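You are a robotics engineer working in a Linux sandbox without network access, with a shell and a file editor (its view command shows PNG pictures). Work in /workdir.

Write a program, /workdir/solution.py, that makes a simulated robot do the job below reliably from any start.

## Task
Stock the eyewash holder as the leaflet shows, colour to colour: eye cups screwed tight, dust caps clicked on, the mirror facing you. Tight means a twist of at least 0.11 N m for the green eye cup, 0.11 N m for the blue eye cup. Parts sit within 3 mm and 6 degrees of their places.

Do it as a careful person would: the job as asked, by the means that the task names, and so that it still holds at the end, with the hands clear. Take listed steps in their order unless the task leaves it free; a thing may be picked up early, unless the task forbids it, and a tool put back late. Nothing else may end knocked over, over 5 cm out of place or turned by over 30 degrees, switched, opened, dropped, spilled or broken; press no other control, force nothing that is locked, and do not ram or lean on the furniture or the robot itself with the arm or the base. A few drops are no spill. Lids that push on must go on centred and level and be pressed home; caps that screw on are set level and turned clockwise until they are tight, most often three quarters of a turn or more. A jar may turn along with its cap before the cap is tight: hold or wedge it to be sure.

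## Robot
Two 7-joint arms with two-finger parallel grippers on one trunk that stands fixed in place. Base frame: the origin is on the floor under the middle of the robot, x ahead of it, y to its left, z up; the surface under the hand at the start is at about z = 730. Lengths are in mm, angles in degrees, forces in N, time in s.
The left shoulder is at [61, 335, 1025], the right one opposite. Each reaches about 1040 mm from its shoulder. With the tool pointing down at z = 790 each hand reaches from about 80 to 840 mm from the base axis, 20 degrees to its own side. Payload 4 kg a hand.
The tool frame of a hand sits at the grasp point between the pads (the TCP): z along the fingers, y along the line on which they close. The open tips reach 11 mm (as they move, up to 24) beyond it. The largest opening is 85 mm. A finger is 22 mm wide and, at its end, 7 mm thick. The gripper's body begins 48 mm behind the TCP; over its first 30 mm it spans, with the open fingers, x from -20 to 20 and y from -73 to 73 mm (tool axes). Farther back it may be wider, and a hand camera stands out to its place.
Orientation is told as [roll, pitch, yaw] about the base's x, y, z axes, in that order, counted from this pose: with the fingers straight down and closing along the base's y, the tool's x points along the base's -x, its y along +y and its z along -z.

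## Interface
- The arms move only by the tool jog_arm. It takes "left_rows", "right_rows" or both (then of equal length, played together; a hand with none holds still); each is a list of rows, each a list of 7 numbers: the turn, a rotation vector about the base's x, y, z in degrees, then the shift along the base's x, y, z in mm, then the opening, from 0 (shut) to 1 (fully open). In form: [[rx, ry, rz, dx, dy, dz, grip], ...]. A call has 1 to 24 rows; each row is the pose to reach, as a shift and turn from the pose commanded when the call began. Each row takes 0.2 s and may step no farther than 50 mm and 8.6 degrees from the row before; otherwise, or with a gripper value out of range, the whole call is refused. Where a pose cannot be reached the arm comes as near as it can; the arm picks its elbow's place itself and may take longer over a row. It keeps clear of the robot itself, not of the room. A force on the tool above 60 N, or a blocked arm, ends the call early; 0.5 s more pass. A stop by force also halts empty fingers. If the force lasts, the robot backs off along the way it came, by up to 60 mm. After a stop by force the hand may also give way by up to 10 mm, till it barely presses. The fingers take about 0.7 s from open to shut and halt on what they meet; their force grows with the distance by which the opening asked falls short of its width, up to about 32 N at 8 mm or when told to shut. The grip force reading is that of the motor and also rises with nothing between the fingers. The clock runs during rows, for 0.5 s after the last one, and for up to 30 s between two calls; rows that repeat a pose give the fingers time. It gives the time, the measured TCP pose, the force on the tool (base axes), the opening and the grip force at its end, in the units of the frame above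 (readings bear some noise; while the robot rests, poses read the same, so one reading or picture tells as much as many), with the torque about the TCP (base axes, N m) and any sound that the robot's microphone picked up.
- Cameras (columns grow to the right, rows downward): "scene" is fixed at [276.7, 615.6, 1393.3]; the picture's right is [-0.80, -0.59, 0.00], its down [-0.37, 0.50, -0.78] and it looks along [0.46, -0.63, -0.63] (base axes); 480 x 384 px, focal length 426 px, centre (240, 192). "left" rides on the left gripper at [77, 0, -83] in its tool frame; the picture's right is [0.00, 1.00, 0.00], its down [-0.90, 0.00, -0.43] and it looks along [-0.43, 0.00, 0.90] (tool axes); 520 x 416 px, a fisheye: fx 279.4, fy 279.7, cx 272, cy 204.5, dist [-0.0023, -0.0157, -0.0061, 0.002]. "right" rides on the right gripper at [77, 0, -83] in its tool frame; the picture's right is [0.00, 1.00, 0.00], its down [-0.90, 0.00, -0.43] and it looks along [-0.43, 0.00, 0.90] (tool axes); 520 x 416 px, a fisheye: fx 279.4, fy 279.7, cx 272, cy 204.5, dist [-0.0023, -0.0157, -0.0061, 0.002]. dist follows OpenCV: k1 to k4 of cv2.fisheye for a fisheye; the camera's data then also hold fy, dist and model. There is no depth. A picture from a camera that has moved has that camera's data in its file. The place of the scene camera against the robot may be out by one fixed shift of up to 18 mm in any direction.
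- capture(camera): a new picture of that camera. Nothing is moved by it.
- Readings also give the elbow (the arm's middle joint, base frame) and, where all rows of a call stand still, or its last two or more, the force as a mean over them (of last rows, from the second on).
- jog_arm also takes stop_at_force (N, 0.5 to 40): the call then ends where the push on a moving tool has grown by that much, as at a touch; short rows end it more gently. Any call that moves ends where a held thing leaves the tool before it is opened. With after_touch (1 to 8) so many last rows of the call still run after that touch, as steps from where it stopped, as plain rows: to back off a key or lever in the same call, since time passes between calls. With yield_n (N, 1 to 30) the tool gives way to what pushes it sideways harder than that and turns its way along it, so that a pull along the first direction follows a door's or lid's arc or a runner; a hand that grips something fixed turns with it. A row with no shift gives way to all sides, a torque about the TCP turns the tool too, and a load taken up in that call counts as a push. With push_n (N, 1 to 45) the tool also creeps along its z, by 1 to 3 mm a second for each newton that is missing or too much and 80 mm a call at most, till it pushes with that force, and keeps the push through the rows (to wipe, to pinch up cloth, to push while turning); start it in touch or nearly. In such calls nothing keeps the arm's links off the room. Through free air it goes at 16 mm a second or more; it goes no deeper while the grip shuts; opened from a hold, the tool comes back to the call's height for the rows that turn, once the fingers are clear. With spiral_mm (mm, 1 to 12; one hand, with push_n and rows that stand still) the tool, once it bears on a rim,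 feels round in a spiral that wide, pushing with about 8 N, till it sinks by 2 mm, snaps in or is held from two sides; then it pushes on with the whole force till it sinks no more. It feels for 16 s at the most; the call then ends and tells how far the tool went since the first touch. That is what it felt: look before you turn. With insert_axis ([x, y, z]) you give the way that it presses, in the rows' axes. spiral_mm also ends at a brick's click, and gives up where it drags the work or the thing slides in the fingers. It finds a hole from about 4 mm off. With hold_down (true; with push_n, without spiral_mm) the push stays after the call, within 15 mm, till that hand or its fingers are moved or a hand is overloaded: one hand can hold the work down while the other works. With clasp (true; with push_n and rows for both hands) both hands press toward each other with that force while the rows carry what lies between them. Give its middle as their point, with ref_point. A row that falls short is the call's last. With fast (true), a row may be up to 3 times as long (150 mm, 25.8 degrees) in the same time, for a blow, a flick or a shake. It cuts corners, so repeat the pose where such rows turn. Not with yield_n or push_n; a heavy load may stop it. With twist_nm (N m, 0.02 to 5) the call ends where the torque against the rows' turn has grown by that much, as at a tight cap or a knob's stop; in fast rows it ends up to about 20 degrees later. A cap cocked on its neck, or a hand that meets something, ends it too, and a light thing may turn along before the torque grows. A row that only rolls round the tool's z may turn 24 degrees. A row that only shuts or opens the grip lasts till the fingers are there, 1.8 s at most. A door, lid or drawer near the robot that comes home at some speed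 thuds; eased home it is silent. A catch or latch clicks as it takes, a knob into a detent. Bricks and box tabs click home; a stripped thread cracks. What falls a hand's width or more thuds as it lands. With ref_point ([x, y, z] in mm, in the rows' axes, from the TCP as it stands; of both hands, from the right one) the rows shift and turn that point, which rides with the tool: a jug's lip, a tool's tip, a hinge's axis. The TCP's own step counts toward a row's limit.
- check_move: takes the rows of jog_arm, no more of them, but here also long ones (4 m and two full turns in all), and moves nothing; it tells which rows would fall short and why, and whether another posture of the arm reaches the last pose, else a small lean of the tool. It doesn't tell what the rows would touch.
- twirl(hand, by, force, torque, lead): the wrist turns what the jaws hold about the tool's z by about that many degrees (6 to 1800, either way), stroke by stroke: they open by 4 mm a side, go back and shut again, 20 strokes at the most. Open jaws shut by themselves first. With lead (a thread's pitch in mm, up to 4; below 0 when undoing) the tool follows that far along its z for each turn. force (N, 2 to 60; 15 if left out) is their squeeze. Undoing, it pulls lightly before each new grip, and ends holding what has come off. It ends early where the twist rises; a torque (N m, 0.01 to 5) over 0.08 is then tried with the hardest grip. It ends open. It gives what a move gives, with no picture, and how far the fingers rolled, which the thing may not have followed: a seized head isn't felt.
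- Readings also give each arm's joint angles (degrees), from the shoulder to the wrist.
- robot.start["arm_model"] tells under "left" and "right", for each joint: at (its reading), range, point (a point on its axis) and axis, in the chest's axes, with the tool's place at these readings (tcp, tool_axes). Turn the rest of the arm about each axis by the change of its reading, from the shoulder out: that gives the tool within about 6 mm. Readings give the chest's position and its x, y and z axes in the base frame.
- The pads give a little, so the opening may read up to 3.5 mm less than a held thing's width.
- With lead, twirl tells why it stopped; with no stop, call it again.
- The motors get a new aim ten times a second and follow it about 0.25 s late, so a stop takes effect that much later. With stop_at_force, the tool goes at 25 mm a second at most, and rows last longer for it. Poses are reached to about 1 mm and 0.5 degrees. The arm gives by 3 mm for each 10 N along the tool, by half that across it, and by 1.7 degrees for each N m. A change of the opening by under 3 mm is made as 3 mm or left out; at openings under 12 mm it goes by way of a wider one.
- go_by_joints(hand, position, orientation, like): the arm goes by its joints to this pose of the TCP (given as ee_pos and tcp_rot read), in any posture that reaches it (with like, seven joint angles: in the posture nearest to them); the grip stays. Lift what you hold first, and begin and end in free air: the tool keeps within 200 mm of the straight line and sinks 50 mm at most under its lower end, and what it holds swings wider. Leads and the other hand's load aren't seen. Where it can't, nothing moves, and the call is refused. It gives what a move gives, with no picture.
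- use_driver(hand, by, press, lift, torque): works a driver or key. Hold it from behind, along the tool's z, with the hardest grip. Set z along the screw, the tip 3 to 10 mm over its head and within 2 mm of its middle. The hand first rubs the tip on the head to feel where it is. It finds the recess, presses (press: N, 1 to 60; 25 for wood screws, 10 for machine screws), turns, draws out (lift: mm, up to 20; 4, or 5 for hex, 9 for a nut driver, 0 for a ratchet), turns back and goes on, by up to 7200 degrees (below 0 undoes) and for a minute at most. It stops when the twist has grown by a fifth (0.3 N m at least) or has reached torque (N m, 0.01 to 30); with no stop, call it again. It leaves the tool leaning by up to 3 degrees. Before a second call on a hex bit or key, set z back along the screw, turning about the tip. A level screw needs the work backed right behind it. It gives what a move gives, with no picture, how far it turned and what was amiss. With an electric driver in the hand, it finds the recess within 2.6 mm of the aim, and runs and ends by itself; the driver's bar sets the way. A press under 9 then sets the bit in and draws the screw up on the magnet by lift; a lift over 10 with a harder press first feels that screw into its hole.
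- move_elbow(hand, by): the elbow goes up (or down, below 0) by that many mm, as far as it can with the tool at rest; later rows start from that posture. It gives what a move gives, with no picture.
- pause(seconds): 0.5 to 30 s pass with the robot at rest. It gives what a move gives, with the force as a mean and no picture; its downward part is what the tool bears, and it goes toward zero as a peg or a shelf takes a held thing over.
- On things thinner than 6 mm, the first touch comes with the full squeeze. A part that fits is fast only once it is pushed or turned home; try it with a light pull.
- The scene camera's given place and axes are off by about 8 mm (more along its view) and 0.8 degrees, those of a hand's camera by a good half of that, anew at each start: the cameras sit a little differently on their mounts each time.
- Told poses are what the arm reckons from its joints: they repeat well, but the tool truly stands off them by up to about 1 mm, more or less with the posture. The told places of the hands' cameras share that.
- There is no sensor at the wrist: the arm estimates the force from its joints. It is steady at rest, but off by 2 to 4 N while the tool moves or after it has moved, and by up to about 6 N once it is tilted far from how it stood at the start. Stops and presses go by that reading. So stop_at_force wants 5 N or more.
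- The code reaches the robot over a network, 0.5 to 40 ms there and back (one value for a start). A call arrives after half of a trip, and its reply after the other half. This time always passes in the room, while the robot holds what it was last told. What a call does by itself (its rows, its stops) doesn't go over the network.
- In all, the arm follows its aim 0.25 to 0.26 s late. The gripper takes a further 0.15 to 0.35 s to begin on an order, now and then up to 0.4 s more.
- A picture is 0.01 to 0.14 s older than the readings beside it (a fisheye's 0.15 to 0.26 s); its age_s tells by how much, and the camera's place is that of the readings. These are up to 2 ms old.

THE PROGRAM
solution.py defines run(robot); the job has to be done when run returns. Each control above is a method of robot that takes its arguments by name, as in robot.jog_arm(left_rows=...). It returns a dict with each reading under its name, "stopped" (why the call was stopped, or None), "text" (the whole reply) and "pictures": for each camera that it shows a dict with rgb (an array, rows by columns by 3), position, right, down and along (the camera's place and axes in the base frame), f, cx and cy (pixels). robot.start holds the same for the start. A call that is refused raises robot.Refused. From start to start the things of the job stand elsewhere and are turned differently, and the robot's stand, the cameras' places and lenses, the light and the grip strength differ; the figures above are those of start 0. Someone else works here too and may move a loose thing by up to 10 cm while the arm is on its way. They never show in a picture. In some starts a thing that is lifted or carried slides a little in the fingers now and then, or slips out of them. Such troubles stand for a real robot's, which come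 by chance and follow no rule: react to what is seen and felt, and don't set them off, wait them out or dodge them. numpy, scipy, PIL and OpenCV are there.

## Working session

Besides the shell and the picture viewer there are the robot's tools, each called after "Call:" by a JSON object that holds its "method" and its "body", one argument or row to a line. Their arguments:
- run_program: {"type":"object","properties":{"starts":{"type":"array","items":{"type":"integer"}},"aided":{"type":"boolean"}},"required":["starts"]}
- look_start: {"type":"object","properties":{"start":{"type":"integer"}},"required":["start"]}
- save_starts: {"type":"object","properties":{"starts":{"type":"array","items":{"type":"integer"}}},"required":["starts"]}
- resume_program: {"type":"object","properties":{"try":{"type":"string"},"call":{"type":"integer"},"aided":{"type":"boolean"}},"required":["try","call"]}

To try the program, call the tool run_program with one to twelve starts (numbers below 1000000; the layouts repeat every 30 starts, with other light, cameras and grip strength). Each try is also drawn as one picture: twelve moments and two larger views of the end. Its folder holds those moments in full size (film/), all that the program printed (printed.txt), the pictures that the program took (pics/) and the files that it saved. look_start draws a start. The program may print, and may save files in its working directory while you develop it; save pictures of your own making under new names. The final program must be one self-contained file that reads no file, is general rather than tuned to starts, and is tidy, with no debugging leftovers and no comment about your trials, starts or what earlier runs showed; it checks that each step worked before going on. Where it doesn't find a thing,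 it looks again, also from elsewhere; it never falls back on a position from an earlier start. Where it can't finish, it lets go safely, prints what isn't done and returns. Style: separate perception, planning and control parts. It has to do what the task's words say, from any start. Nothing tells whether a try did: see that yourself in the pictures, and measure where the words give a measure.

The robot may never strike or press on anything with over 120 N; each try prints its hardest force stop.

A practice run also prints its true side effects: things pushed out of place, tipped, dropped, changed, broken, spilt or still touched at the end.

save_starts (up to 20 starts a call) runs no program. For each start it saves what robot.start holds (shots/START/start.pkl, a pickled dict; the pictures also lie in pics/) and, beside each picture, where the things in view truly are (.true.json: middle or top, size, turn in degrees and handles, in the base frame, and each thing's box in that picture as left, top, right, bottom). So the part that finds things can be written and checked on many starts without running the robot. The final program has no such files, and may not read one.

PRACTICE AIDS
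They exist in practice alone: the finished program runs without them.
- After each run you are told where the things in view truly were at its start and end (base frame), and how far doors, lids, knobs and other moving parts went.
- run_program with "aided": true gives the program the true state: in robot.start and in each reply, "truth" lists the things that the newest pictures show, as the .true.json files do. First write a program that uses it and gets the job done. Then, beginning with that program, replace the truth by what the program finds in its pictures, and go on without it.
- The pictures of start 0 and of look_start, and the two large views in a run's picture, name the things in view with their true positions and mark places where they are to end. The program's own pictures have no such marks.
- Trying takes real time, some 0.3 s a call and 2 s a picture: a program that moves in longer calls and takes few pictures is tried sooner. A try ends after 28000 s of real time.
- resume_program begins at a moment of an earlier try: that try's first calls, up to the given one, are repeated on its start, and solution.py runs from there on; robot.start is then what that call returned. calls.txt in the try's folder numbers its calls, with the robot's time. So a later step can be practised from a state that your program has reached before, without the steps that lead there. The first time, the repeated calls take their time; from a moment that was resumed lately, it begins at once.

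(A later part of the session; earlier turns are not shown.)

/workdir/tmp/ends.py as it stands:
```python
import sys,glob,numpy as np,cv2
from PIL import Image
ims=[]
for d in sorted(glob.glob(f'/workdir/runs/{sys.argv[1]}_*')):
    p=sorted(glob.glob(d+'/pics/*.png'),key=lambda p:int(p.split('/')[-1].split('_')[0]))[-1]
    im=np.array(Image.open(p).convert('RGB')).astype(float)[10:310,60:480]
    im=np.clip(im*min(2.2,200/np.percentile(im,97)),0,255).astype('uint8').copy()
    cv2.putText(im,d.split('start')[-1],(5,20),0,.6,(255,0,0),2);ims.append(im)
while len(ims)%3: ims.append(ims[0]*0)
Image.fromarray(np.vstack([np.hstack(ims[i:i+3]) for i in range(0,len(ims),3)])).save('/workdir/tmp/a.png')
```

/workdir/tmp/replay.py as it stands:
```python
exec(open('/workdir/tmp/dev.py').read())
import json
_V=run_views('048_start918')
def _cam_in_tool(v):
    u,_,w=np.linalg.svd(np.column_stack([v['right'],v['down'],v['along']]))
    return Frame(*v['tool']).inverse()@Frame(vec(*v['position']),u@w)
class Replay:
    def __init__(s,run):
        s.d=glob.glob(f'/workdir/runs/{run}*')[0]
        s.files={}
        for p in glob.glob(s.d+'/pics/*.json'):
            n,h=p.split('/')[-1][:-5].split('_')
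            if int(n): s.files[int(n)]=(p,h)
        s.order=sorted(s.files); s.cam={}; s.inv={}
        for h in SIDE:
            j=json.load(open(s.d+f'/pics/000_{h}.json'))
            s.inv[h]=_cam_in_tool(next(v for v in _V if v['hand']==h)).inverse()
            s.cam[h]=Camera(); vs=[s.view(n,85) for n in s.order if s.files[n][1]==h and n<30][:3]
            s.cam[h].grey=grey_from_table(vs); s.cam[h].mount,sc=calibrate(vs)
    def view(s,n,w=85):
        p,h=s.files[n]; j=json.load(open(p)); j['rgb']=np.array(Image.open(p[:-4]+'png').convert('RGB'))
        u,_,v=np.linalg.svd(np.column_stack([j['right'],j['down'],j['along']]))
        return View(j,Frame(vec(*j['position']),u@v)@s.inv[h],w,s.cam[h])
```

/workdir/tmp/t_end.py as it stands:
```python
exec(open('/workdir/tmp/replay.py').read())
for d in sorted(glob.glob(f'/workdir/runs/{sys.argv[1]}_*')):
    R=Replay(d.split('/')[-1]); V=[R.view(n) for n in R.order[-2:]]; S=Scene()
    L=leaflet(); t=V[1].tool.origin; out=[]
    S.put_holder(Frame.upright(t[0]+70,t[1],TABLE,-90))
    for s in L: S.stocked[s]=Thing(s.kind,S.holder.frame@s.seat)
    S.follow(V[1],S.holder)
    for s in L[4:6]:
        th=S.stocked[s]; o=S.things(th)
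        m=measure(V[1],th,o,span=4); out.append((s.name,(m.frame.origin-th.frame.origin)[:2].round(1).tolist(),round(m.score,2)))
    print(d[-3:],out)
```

Call:
{"method": "run_program", "body": {
  "starts": [979,980,981,982,983,984,985,986,987]
}}

```text
start 979: the program ran to its end; ended at 1067 s after 708 calls; force stops 0; side effects: none; picture: runs/058_start979/film.png
truly, at the start (base frame, mm): eyewash holder middle [590.0, -9.0, 786.0], turned -91.0 degrees; green eyewash bottle middle [845.0, 168.0, 795.0], turned 154.0 degrees; pink pod middle [570.0, 300.0, 775.0], turned -87.0 degrees; pink pod middle [567.0, 350.0, 775.0], turned -87.0 degrees; pink pod middle [620.0, 303.0, 775.0], turned -87.0 degrees; pink pod middle [617.0, 352.0, 775.0], turned -87.0 degrees; eye pad pack middle [676.0, 334.0, 765.0], turned -87.0 degrees; blue eyewash bottle middle [753.0, -325.0, 799.0], turned -1.0 degrees; yellow pod middle [585.0, -311.0, 775.0], turned -92.0 degrees; yellow pod middle [583.0, -361.0, 775.0], turned -92.0 degrees; yellow pod middle [635.0, -313.0, 775.0], turned -92.0 degrees; yellow pod middle [633.0, -363.0, 775.0], turned -92.0 degrees; eye pad pack middle [692.0, -342.0, 765.0], turned -92.0 degrees; mirror middle [732.0, 342.0, 793.0], turned -87.0 degrees; green eye cup middle [655.0, 234.0, 755.0], turned -87.0 degrees; green dust cap middle [581.0, 234.0, 743.0], turned -87.0 degrees
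truly, at the end (base frame, mm): eyewash holder middle [590.0, -9.0, 786.0], turned -90.0 degrees; green eyewash bottle middle [607.0, 104.0, 803.0], turned 168.0 degrees; pink pod middle [545.0, 45.0, 779.0], turned -90.0 degrees; pink pod middle [544.0, -26.0, 779.0], turned -91.0 degrees; pink pod middle [543.0, -63.0, 779.0], turned -89.0 degrees; pink pod middle [544.0, 9.0, 779.0], turned -91.0 degrees; eye pad pack middle [544.0, 103.0, 769.0], turned -90.0 degrees; blue eyewash bottle middle [605.0, -121.0, 803.0], turned -44.0 degrees; yellow pod middle [584.0, -63.0, 779.0], turned -90.0 degrees; yellow pod middle [584.0, 45.0, 779.0], turned -89.0 degrees; yellow pod middle [585.0, 9.0, 779.0], turned -88.0 degrees; yellow pod middle [584.0, -27.0, 779.0], turned -92.0 degrees; eye pad pack middle [543.0, -120.0, 769.0], turned -91.0 degrees; mirror middle [634.0, -10.0, 797.0], turned -90.0 degrees; green eye cup middle [607.0, 104.0, 875.0], turned -73.0 degrees; green dust cap middle [607.0, 104.0, 896.0], turned -45.0 degrees
The green bottle is in place.
The blue bottle is in place.
The green eye cup is in place.
The blue eye cup is in place.
The green dust cap is in place.
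The blue dust cap is in place.
The mirror is in place.
The yellow pod 1 is in place.
The yellow pod 2 is in place.
The yellow pod 3 is in place.
The yellow pod 4 is in place.
The pink pod 1 is in place.
The pink pod 2 is in place.
The pink pod 3 is in place.
The pink pod 4 is in place.
eye pad pack 1: it has moved in the fingers.
The eye pad pack 1 is in place.
The eye pad pack 2 is in place.
The holder is stocked.

start 980: the program ran to its end; ended at 1007 s after 677 calls; force stops 0; side effects: none; picture: runs/058_start980/film.png
truly, at the start (base frame, mm): eyewash holder middle [616.0, -154.0, 786.0], turned -19.0 degrees; green eyewash bottle middle [719.0, 73.0, 795.0], turned 115.0 degrees; pink pod middle [445.0, 198.0, 775.0], turned -90.0 degrees; pink pod middle [445.0, 248.0, 775.0], turned -90.0 degrees; pink pod middle [495.0, 198.0, 775.0], turned -90.0 degrees; pink pod middle [495.0, 248.0, 775.0], turned -90.0 degrees; eye pad pack middle [553.0, 227.0, 765.0], turned -90.0 degrees; blue eyewash bottle middle [669.0, -376.0, 799.0], turned -101.0 degrees; yellow pod middle [505.0, -409.0, 775.0], turned -101.0 degrees; yellow pod middle [496.0, -458.0, 775.0], turned -101.0 degrees; yellow pod middle [555.0, -418.0, 775.0], turned -101.0 degrees; yellow pod middle [545.0, -467.0, 775.0], turned -101.0 degrees; eye pad pack middle [606.0, -456.0, 765.0], turned -101.0 degrees; mirror middle [609.0, 232.0, 793.0], turned -90.0 degrees; green eye cup middle [527.0, 129.0, 755.0], turned -90.0 degrees; green dust cap middle [453.0, 132.0, 743.0], turned -90.0 degrees
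truly, at the end (base frame, mm): eyewash holder middle [582.0, -95.0, 786.0], turned -90.0 degrees; green eyewash bottle middle [598.0, 17.0, 803.0], turned 102.0 degrees; pink pod middle [535.0, -149.0, 779.0], turned -90.0 degrees; pink pod middle [535.0, -113.0, 779.0], turned -90.0 degrees; pink pod middle [535.0, -41.0, 779.0], turned -89.0 degrees; pink pod middle [536.0, -77.0, 779.0], turned -90.0 degrees; eye pad pack middle [535.0, 17.0, 769.0], turned -90.0 degrees; blue eyewash bottle middle [598.0, -207.0, 803.0], turned -165.0 degrees; yellow pod middle [575.0, -149.0, 779.0], turned -90.0 degrees; yellow pod middle [575.0, -41.0, 779.0], turned -89.0 degrees; yellow pod middle [575.0, -77.0, 779.0], turned -88.0 degrees; yellow pod middle [575.0, -113.0, 779.0], turned -90.0 degrees; eye pad pack middle [535.0, -207.0, 769.0], turned -90.0 degrees; mirror middle [625.0, -95.0, 797.0], turned -90.0 degrees; green eye cup middle [598.0, 17.0, 875.0], turned -89.0 degrees; green dust cap middle [598.0, 17.0, 896.0], turned -45.0 degrees
The green bottle is in place.
The blue bottle is in place.
The green eye cup is in place.
The blue eye cup is in place.
The green dust cap is in place.
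The blue dust cap is in place.
The mirror is in place.
The yellow pod 1 is in place.
The yellow pod 2 is in place.
The yellow pod 3 is in place.
The yellow pod 4 is in place.
The pink pod 1 is in place.
The pink pod 2 is in place.
The pink pod 3 is in place.
The pink pod 4 is in place.
The eye pad pack 1 is in place.
The eye pad pack 2 is in place.
The holder is stocked.

start 981: the program ran to its end; ended at 1005 s after 646 calls; force stops 0; side effects: none; picture: runs/058_start981/film.png
truly, at the start (base frame, mm): eyewash holder middle [650.0, 33.0, 786.0], turned -4.0 degrees; green eyewash bottle middle [779.0, 192.0, 795.0], turned -103.0 degrees; pink pod middle [597.0, 373.0, 775.0], turned -96.0 degrees; pink pod middle [602.0, 423.0, 775.0], turned -96.0 degrees; pink pod middle [647.0, 368.0, 775.0], turned -96.0 degrees; pink pod middle [652.0, 418.0, 775.0], turned -96.0 degrees; eye pad pack middle [707.0, 390.0, 765.0], turned -96.0 degrees; blue eyewash bottle middle [894.0, -179.0, 795.0], turned -142.0 degrees; yellow pod middle [545.0, -320.0, 775.0], turned -77.0 degrees; yellow pod middle [557.0, -368.0, 775.0], turned -77.0 degrees; yellow pod middle [594.0, -308.0, 775.0], turned -77.0 degrees; yellow pod middle [605.0, -357.0, 775.0], turned -77.0 degrees; eye pad pack middle [657.0, -322.0, 765.0], turned -77.0 degrees; mirror middle [764.0, 389.0, 793.0], turned -96.0 degrees; green eye cup middle [671.0, 295.0, 755.0], turned -96.0 degrees; green dust cap middle [598.0, 307.0, 743.0], turned -96.0 degrees
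truly, at the end (base frame, mm): eyewash holder middle [582.0, 16.0, 786.0], turned -90.0 degrees; green eyewash bottle middle [597.0, 128.0, 803.0], turned -101.0 degrees; pink pod middle [535.0, 69.0, 779.0], turned -87.0 degrees; pink pod middle [536.0, -2.0, 779.0], turned -89.0 degrees; pink pod middle [535.0, -39.0, 779.0], turned -90.0 degrees; pink pod middle [535.0, 34.0, 779.0], turned -90.0 degrees; eye pad pack middle [535.0, 128.0, 769.0], turned -90.0 degrees; blue eyewash bottle middle [599.0, -96.0, 803.0], turned -156.0 degrees; yellow pod middle [576.0, -38.0, 779.0], turned -90.0 degrees; yellow pod middle [575.0, 69.0, 779.0], turned -89.0 degrees; yellow pod middle [575.0, 33.0, 779.0], turned -94.0 degrees; yellow pod middle [575.0, -3.0, 779.0], turned -90.0 degrees; eye pad pack middle [536.0, -97.0, 769.0], turned -90.0 degrees; mirror middle [625.0, 16.0, 797.0], turned -90.0 degrees; green eye cup middle [597.0, 128.0, 875.0], turned -87.0 degrees; green dust cap middle [597.0, 128.0, 896.0], turned -42.0 degrees
The green bottle is in place.
The blue bottle is in place.
The green eye cup is in place.
The blue eye cup is in place.
The green dust cap is in place.
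The blue dust cap is in place.
The mirror is in place.
The yellow pod 1 is in place.
The yellow pod 2 is in place.
The yellow pod 3 is in place.
The yellow pod 4 is in place.
The pink pod 1 is in place.
The pink pod 2 is in place.
The pink pod 3 is in place.
The pink pod 4 is in place.
The eye pad pack 1 is in place.
The eye pad pack 2 is in place.
The holder is stocked.

start 982: the program ran to its end; ended at 1032 s after 676 calls; force stops 0; side effects: none; picture: runs/058_start982/film.png
truly, at the start (base frame, mm): eyewash holder middle [682.0, -46.0, 786.0], turned 32.0 degrees; green eyewash bottle middle [827.0, 276.0, 795.0], turned -36.0 degrees; pink pod middle [551.0, 267.0, 775.0], turned -92.0 degrees; pink pod middle [552.0, 317.0, 775.0], turned -92.0 degrees; pink pod middle [601.0, 265.0, 775.0], turned -92.0 degrees; pink pod middle [602.0, 315.0, 775.0], turned -92.0 degrees; eye pad pack middle [660.0, 292.0, 765.0], turned -92.0 degrees; blue eyewash bottle middle [737.0, -392.0, 799.0], turned -78.0 degrees; yellow pod middle [572.0, -364.0, 775.0], turned -91.0 degrees; yellow pod middle [571.0, -414.0, 775.0], turned -91.0 degrees; yellow pod middle [622.0, -364.0, 775.0], turned -91.0 degrees; yellow pod middle [621.0, -414.0, 775.0], turned -91.0 degrees; eye pad pack middle [679.0, -393.0, 765.0], turned -91.0 degrees; mirror middle [716.0, 295.0, 793.0], turned -92.0 degrees; green eye cup middle [631.0, 194.0, 755.0], turned -92.0 degrees; green dust cap middle [557.0, 200.0, 743.0], turned -92.0 degrees
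truly, at the end (base frame, mm): eyewash holder middle [582.0, -20.0, 786.0], turned -90.0 degrees; green eyewash bottle middle [598.0, 93.0, 803.0], turned -19.0 degrees; pink pod middle [536.0, 34.0, 779.0], turned -89.0 degrees; pink pod middle [536.0, -38.0, 779.0], turned -90.0 degrees; pink pod middle [536.0, -74.0, 779.0], turned -90.0 degrees; pink pod middle [536.0, -2.0, 779.0], turned -89.0 degrees; eye pad pack middle [535.0, 92.0, 769.0], turned -90.0 degrees; blue eyewash bottle middle [598.0, -132.0, 803.0], turned -125.0 degrees; yellow pod middle [576.0, -74.0, 779.0], turned -91.0 degrees; yellow pod middle [576.0, 34.0, 779.0], turned -90.0 degrees; yellow pod middle [576.0, -2.0, 779.0], turned -90.0 degrees; yellow pod middle [576.0, -38.0, 779.0], turned -90.0 degrees; eye pad pack middle [536.0, -132.0, 769.0], turned -90.0 degrees; mirror middle [626.0, -20.0, 797.0], turned -90.0 degrees; green eye cup middle [598.0, 93.0, 875.0], turned -43.0 degrees; green dust cap middle [598.0, 93.0, 896.0], turned -150.0 degrees
The green bottle is in place.
The blue bottle is in place.
The green eye cup is in place.
The blue eye cup is in place.
The green dust cap is in place.
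The blue dust cap is in place.
The mirror is in place.
The yellow pod 1 is in place.
The yellow pod 2 is in place.
The yellow pod 3 is in place.
The yellow pod 4 is in place.
The pink pod 1 is in place.
The pink pod 2 is in place.
The pink pod 3 is in place.
The pink pod 4 is in place.
The eye pad pack 1 is in place.
The eye pad pack 2 is in place.
The holder is stocked.

start 983: the program ran to its end; ended at 1029 s after 681 calls; force stops 0; side effects: none; picture: runs/058_start983/film.png
truly, at the start (base frame, mm): eyewash holder middle [661.0, 57.0, 786.0], turned 164.0 degrees; green eyewash bottle middle [904.0, 318.0, 795.0], turned -154.0 degrees; pink pod middle [546.0, 348.0, 775.0], turned -93.0 degrees; pink pod middle [549.0, 398.0, 775.0], turned -93.0 degrees; pink pod middle [596.0, 346.0, 775.0], turned -93.0 degrees; pink pod middle [599.0, 395.0, 775.0], turned -93.0 degrees; eye pad pack middle [655.0, 370.0, 765.0], turned -93.0 degrees; blue eyewash bottle middle [820.0, -116.0, 795.0], turned -72.0 degrees; yellow pod middle [556.0, -307.0, 775.0], turned -88.0 degrees; yellow pod middle [558.0, -357.0, 775.0], turned -88.0 degrees; yellow pod middle [606.0, -306.0, 775.0], turned -88.0 degrees; yellow pod middle [608.0, -356.0, 775.0], turned -88.0 degrees; eye pad pack middle [665.0, -332.0, 765.0], turned -88.0 degrees; mirror middle [712.0, 372.0, 793.0], turned -93.0 degrees; green eye cup middle [624.0, 274.0, 755.0], turned -93.0 degrees; green dust cap middle [550.0, 282.0, 743.0], turned -93.0 degrees
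truly, at the end (base frame, mm): eyewash holder middle [583.0, 14.0, 786.0], turned -89.0 degrees; green eyewash bottle middle [598.0, 126.0, 803.0], turned -144.0 degrees; pink pod middle [538.0, -40.0, 779.0], turned -89.0 degrees; pink pod middle [538.0, -4.0, 779.0], turned -91.0 degrees; pink pod middle [537.0, 68.0, 779.0], turned -88.0 degrees; pink pod middle [537.0, 32.0, 779.0], turned -88.0 degrees; eye pad pack middle [535.0, 126.0, 769.0], turned -89.0 degrees; blue eyewash bottle middle [601.0, -98.0, 803.0], turned -84.0 degrees; yellow pod middle [578.0, -40.0, 779.0], turned -90.0 degrees; yellow pod middle [577.0, 68.0, 779.0], turned -90.0 degrees; yellow pod middle [577.0, 32.0, 779.0], turned -88.0 degrees; yellow pod middle [577.0, -4.0, 779.0], turned -89.0 degrees; eye pad pack middle [538.0, -99.0, 769.0], turned -89.0 degrees; mirror middle [627.0, 14.0, 797.0], turned -89.0 degrees; green eye cup middle [598.0, 126.0, 875.0], turned -94.0 degrees; green dust cap middle [598.0, 126.0, 896.0], turned -45.0 degrees
The green bottle is in place.
The blue bottle is in place.
The green eye cup is in place.
The blue eye cup is in place.
The green dust cap is in place.
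The blue dust cap is in place.
The mirror is in place.
The yellow pod 1 is in place.
The yellow pod 2 is in place.
The yellow pod 3 is in place.
The yellow pod 4 is in place.
The pink pod 1 is in place.
The pink pod 2 is in place.
The pink pod 3 is in place.
The pink pod 4 is in place.
The eye pad pack 1 is in place.
The eye pad pack 2 is in place.
The holder is stocked.

start 984: the program ran to its end; ended at 1048 s after 679 calls; force stops 0; side effects: none; picture: runs/058_start984/film.png
truly, at the start (base frame, mm): eyewash holder middle [673.0, -86.0, 786.0], turned 7.0 degrees; green eyewash bottle middle [889.0, 206.0, 795.0], turned 18.0 degrees; pink pod middle [561.0, 274.0, 775.0], turned -92.0 degrees; pink pod middle [563.0, 324.0, 775.0], turned -92.0 degrees; pink pod middle [611.0, 272.0, 775.0], turned -92.0 degrees; pink pod middle [613.0, 322.0, 775.0], turned -92.0 degrees; eye pad pack middle [670.0, 298.0, 765.0], turned -92.0 degrees; blue eyewash bottle middle [777.0, -238.0, 795.0], turned 151.0 degrees; yellow pod middle [581.0, -387.0, 775.0], turned -73.0 degrees; yellow pod middle [596.0, -435.0, 775.0], turned -73.0 degrees; yellow pod middle [629.0, -372.0, 775.0], turned -73.0 degrees; yellow pod middle [644.0, -420.0, 775.0], turned -73.0 degrees; eye pad pack middle [693.0, -383.0, 765.0], turned -73.0 degrees; mirror middle [726.0, 301.0, 793.0], turned -92.0 degrees; green eye cup middle [640.0, 201.0, 755.0], turned -92.0 degrees; green dust cap middle [566.0, 208.0, 743.0], turned -92.0 degrees
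truly, at the end (base frame, mm): eyewash holder middle [581.0, -20.0, 786.0], turned -90.0 degrees; green eyewash bottle middle [598.0, 91.0, 803.0], turned 34.0 degrees; pink pod middle [535.0, 34.0, 779.0], turned -90.0 degrees; pink pod middle [535.0, -38.0, 779.0], turned -90.0 degrees; pink pod middle [535.0, -74.0, 779.0], turned -90.0 degrees; pink pod middle [535.0, -2.0, 779.0], turned -89.0 degrees; eye pad pack middle [535.0, 93.0, 769.0], turned -90.0 degrees; blue eyewash bottle middle [597.0, -132.0, 803.0], turned 149.0 degrees; yellow pod middle [575.0, -74.0, 779.0], turned -90.0 degrees; yellow pod middle [575.0, 34.0, 779.0], turned -91.0 degrees; yellow pod middle [575.0, -2.0, 779.0], turned -89.0 degrees; yellow pod middle [575.0, -38.0, 779.0], turned -90.0 degrees; eye pad pack middle [534.0, -131.0, 769.0], turned -90.0 degrees; mirror middle [625.0, -21.0, 797.0], turned -90.0 degrees; green eye cup middle [598.0, 91.0, 875.0], turned -74.0 degrees; green dust cap middle [598.0, 91.0, 896.0], turned -148.0 degrees
The green bottle is in place.
The blue bottle is in place.
The green eye cup is in place.
The blue eye cup is in place.
The green dust cap is in place.
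The blue dust cap is in place.
The mirror is in place.
The yellow pod 1 is in place.
The yellow pod 2 is in place.
The yellow pod 3 is in place.
The yellow pod 4 is in place.
The pink pod 1 is in place.
The pink pod 2 is in place.
The pink pod 3 is in place.
The pink pod 4 is in place.
The eye pad pack 1 is in place.
The eye pad pack 2 is in place.
The holder is stocked.

start 985: the program ran to its end; ended at 995 s after 672 calls; force stops 0; side effects: none; picture: runs/058_start985/film.png
truly, at the start (base frame, mm): eyewash holder middle [598.0, -58.0, 786.0], turned -152.0 degrees; green eyewash bottle middle [778.0, 270.0, 795.0], turned -16.0 degrees; pink pod middle [447.0, 243.0, 775.0], turned -95.0 degrees; pink pod middle [452.0, 292.0, 775.0], turned -95.0 degrees; pink pod middle [497.0, 238.0, 775.0], turned -95.0 degrees; pink pod middle [502.0, 288.0, 775.0], turned -95.0 degrees; eye pad pack middle [557.0, 260.0, 765.0], turned -95.0 degrees; blue eyewash bottle middle [634.0, -369.0, 799.0], turned -115.0 degrees; yellow pod middle [465.0, -336.0, 775.0], turned -97.0 degrees; yellow pod middle [459.0, -386.0, 775.0], turned -97.0 degrees; yellow pod middle [515.0, -342.0, 775.0], turned -97.0 degrees; yellow pod middle [509.0, -392.0, 775.0], turned -97.0 degrees; eye pad pack middle [569.0, -377.0, 765.0], turned -97.0 degrees; mirror middle [614.0, 260.0, 793.0], turned -95.0 degrees; green eye cup middle [522.0, 165.0, 755.0], turned -95.0 degrees; green dust cap middle [449.0, 176.0, 743.0], turned -95.0 degrees
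truly, at the end (base frame, mm): eyewash holder middle [582.0, -57.0, 786.0], turned -90.0 degrees; green eyewash bottle middle [598.0, 55.0, 803.0], turned 30.0 degrees; pink pod middle [536.0, -112.0, 779.0], turned -89.0 degrees; pink pod middle [536.0, -76.0, 779.0], turned -89.0 degrees; pink pod middle [536.0, -4.0, 779.0], turned -89.0 degrees; pink pod middle [536.0, -40.0, 779.0], turned -89.0 degrees; eye pad pack middle [536.0, 54.0, 769.0], turned -90.0 degrees; blue eyewash bottle middle [599.0, -169.0, 803.0], turned -93.0 degrees; yellow pod middle [576.0, -111.0, 779.0], turned -90.0 degrees; yellow pod middle [576.0, -76.0, 779.0], turned -90.0 degrees; yellow pod middle [576.0, -3.0, 779.0], turned -90.0 degrees; yellow pod middle [576.0, -40.0, 779.0], turned -88.0 degrees; eye pad pack middle [537.0, -170.0, 769.0], turned -90.0 degrees; mirror middle [627.0, -57.0, 797.0], turned -90.0 degrees; green eye cup middle [598.0, 55.0, 875.0], turned -90.0 degrees; green dust cap middle [598.0, 55.0, 896.0], turned -46.0 degrees
The green bottle is in place.
The blue bottle is in place.
The green eye cup is in place.
The blue eye cup is in place.
The green dust cap is in place.
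The blue dust cap is in place.
The mirror is in place.
The yellow pod 1 is in place.
The yellow pod 2 is in place.
The yellow pod 3 is in place.
The yellow pod 4 is in place.
The pink pod 1 is in place.
The pink pod 2 is in place.
The pink pod 3 is in place.
The pink pod 4 is in place.
The eye pad pack 1 is in place.
The eye pad pack 2 is in place.
The holder is stocked.

start 986: the program ran to its end; ended at 995 s after 662 calls; force stops 0; side effects: none; picture: runs/058_start986/film.png
truly, at the start (base frame, mm): eyewash holder middle [667.0, -14.0, 786.0], turned -2.0 degrees; green eyewash bottle middle [804.0, 319.0, 795.0], turned 61.0 degrees; pink pod middle [543.0, 312.0, 775.0], turned -92.0 degrees; pink pod middle [545.0, 362.0, 775.0], turned -92.0 degrees; pink pod middle [593.0, 310.0, 775.0], turned -92.0 degrees; pink pod middle [595.0, 360.0, 775.0], turned -92.0 degrees; eye pad pack middle [652.0, 336.0, 765.0], turned -92.0 degrees; blue eyewash bottle middle [791.0, -143.0, 795.0], turned 112.0 degrees; yellow pod middle [539.0, -313.0, 775.0], turned -97.0 degrees; yellow pod middle [533.0, -362.0, 775.0], turned -97.0 degrees; yellow pod middle [589.0, -319.0, 775.0], turned -97.0 degrees; yellow pod middle [583.0, -368.0, 775.0], turned -97.0 degrees; eye pad pack middle [643.0, -354.0, 765.0], turned -97.0 degrees; mirror middle [709.0, 339.0, 793.0], turned -92.0 degrees; green eye cup middle [622.0, 239.0, 755.0], turned -92.0 degrees; green dust cap middle [548.0, 246.0, 743.0], turned -92.0 degrees
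truly, at the end (base frame, mm): eyewash holder middle [582.0, -3.0, 786.0], turned -90.0 degrees; green eyewash bottle middle [597.0, 110.0, 803.0], turned 105.0 degrees; pink pod middle [535.0, 51.0, 779.0], turned -88.0 degrees; pink pod middle [536.0, -21.0, 779.0], turned -91.0 degrees; pink pod middle [536.0, -56.0, 779.0], turned -89.0 degrees; pink pod middle [536.0, 15.0, 779.0], turned -90.0 degrees; eye pad pack middle [535.0, 110.0, 769.0], turned -90.0 degrees; blue eyewash bottle middle [598.0, -115.0, 803.0], turned 98.0 degrees; yellow pod middle [576.0, 52.0, 779.0], turned -90.0 degrees; yellow pod middle [575.0, 16.0, 779.0], turned -90.0 degrees; yellow pod middle [576.0, -57.0, 779.0], turned -90.0 degrees; yellow pod middle [576.0, -20.0, 779.0], turned -90.0 degrees; eye pad pack middle [535.0, -115.0, 769.0], turned -90.0 degrees; mirror middle [626.0, -3.0, 797.0], turned -90.0 degrees; green eye cup middle [597.0, 110.0, 875.0], turned -92.0 degrees; green dust cap middle [597.0, 110.0, 896.0], turned -45.0 degrees
The green bottle is in place.
The blue bottle is in place.
The green eye cup is in place.
The blue eye cup is in place.
The green dust cap is in place.
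The blue dust cap is in place.
The mirror is in place.
The yellow pod 1 is in place.
The yellow pod 2 is in place.
The yellow pod 3 is in place.
The yellow pod 4 is in place.
The pink pod 1 is in place.
The pink pod 2 is in place.
The pink pod 3 is in place.
The pink pod 4 is in place.
The eye pad pack 1 is in place.
The eye pad pack 2 is in place.
The holder is stocked.

start 987: the program ran to its end; ended at 1010 s after 676 calls; force stops 0; side effects: none; picture: runs/058_start987/film.png
truly, at the start (base frame, mm): eyewash holder middle [561.0, 0.0, 786.0], turned 3.0 degrees; green eyewash bottle middle [772.0, 318.0, 795.0], turned 97.0 degrees; pink pod middle [454.0, 277.0, 775.0], turned -83.0 degrees; pink pod middle [448.0, 326.0, 775.0], turned -83.0 degrees; pink pod middle [504.0, 283.0, 775.0], turned -83.0 degrees; pink pod middle [497.0, 333.0, 775.0], turned -83.0 degrees; eye pad pack middle [558.0, 318.0, 765.0], turned -83.0 degrees; blue eyewash bottle middle [706.0, -242.0, 795.0], turned -123.0 degrees; yellow pod middle [427.0, -333.0, 775.0], turned -84.0 degrees; yellow pod middle [432.0, -383.0, 775.0], turned -84.0 degrees; yellow pod middle [476.0, -328.0, 775.0], turned -84.0 degrees; yellow pod middle [482.0, -377.0, 775.0], turned -84.0 degrees; eye pad pack middle [537.0, -349.0, 765.0], turned -84.0 degrees; mirror middle [613.0, 330.0, 793.0], turned -83.0 degrees; green eye cup middle [545.0, 218.0, 755.0], turned -83.0 degrees; green dust cap middle [471.0, 212.0, 743.0], turned -83.0 degrees
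truly, at the end (base frame, mm): eyewash holder middle [583.0, -8.0, 786.0], turned -90.0 degrees; green eyewash bottle middle [599.0, 105.0, 803.0], turned 147.0 degrees; pink pod middle [536.0, -62.0, 779.0], turned -87.0 degrees; pink pod middle [537.0, -26.0, 779.0], turned -91.0 degrees; pink pod middle [537.0, 46.0, 779.0], turned -90.0 degrees; pink pod middle [537.0, 10.0, 779.0], turned -90.0 degrees; eye pad pack middle [536.0, 104.0, 769.0], turned -90.0 degrees; blue eyewash bottle middle [598.0, -120.0, 803.0], turned -107.0 degrees; yellow pod middle [577.0, -26.0, 779.0], turned -90.0 degrees; yellow pod middle [577.0, 46.0, 779.0], turned -89.0 degrees; yellow pod middle [577.0, -62.0, 779.0], turned -90.0 degrees; yellow pod middle [577.0, 10.0, 779.0], turned -90.0 degrees; eye pad pack middle [536.0, -120.0, 769.0], turned -90.0 degrees; mirror middle [626.0, -8.0, 797.0], turned -90.0 degrees; green eye cup middle [599.0, 105.0, 875.0], turned -72.0 degrees; green dust cap middle [599.0, 105.0, 896.0], turned -46.0 degrees
The green bottle is in place.
The blue bottle is in place.
The green eye cup is in place.
The blue eye cup is in place.
The green dust cap is in place.
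The blue dust cap is in place.
The mirror is in place.
The yellow pod 1 is in place.
The yellow pod 2 is in place.
The yellow pod 3 is in place.
The yellow pod 4 is in place.
The pink pod 1 is in place.
The pink pod 2 is in place.
The pink pod 3 is in place.
The pink pod 4 is in place.
The eye pad pack 1 is in place.
The eye pad pack 2 is in place.
The holder is stocked.
```

```bash
cd /workdir && cmp solution.py tmp/final_v6.py && echo same && python tmp/t_end.py 058 && python tmp/ends.py 058; ls -la tmp/a.png
```

```text
same
979 [('green dust cap', [-1.4, -1.4], 0.67), ('blue dust cap', [-0.4, 1.1], 0.68)]
980 [('green dust cap', [-0.3, -1.0], 0.76), ('blue dust cap', [-0.7, -0.2], 0.62)]
981 [('green dust cap', [-0.7, -0.4], 0.71), ('blue dust cap', [-0.1, 1.0], 0.72)]
982 [('green dust cap', [-0.8, -0.9], 0.65), ('blue dust cap', [-1.1, 0.9], 0.67)]
983 [('green dust cap', [-1.2, -1.3], 0.69), ('blue dust cap', [-0.7, 0.8], 0.73)]
984 [('green dust cap', [-0.7, -1.6], 0.72), ('blue dust cap', [-1.1, 0.8], 0.73)]
985 [('green dust cap', [-1.1, -0.8], 0.66), ('blue dust cap', [-0.8, 1.4], 0.54)]
986 [('green dust cap', [-1.1, -1.0], 0.66), ('blue dust cap', [-0.8, 0.6], 0.68)]
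987 [('green dust cap', [-0.7, -0.2], 0.72), ('blue dust cap', [-0.8, 0.6], 0.62)]
-rw-r--r-- 1 agent agent 1581121 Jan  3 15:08 tmp/a.png
```

View /workdir/tmp/a.png

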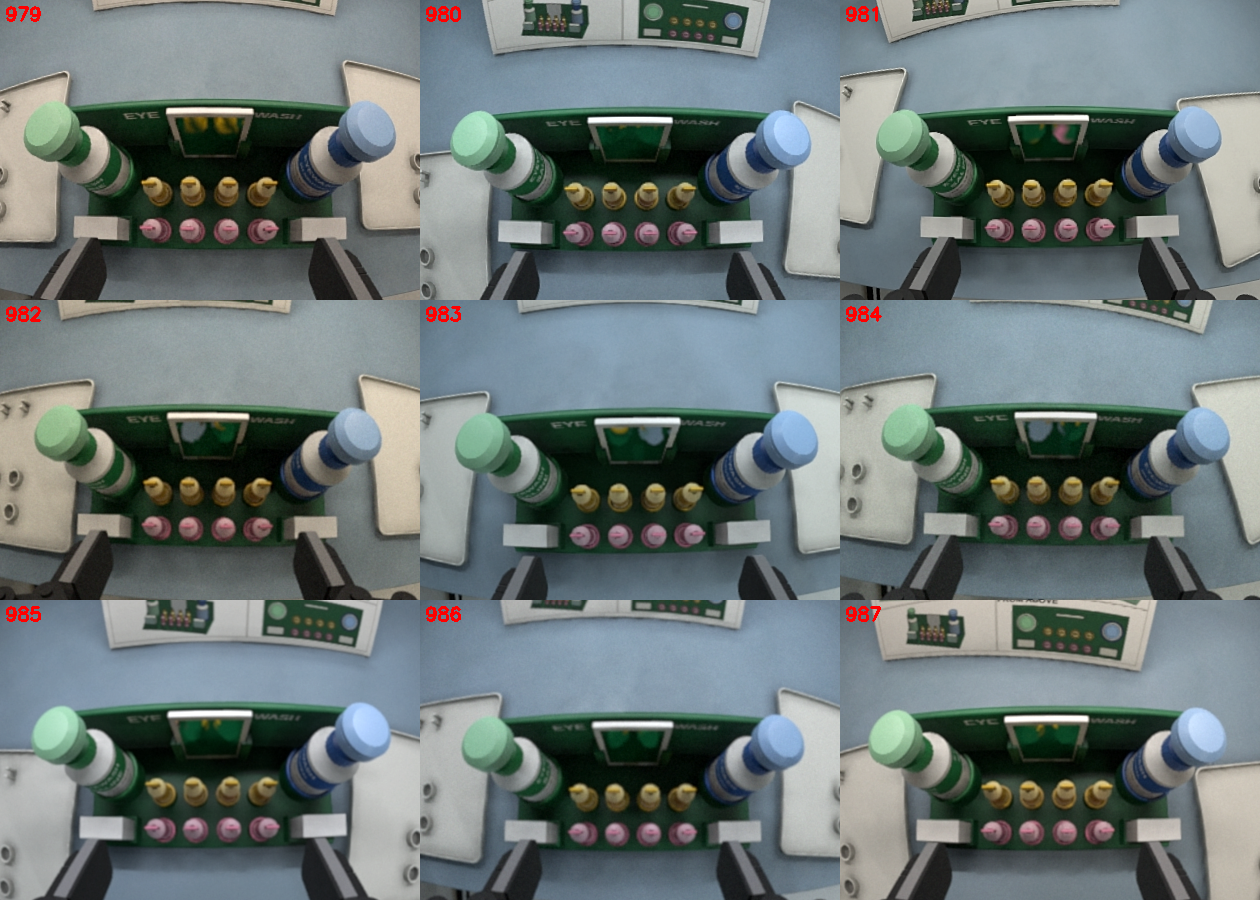

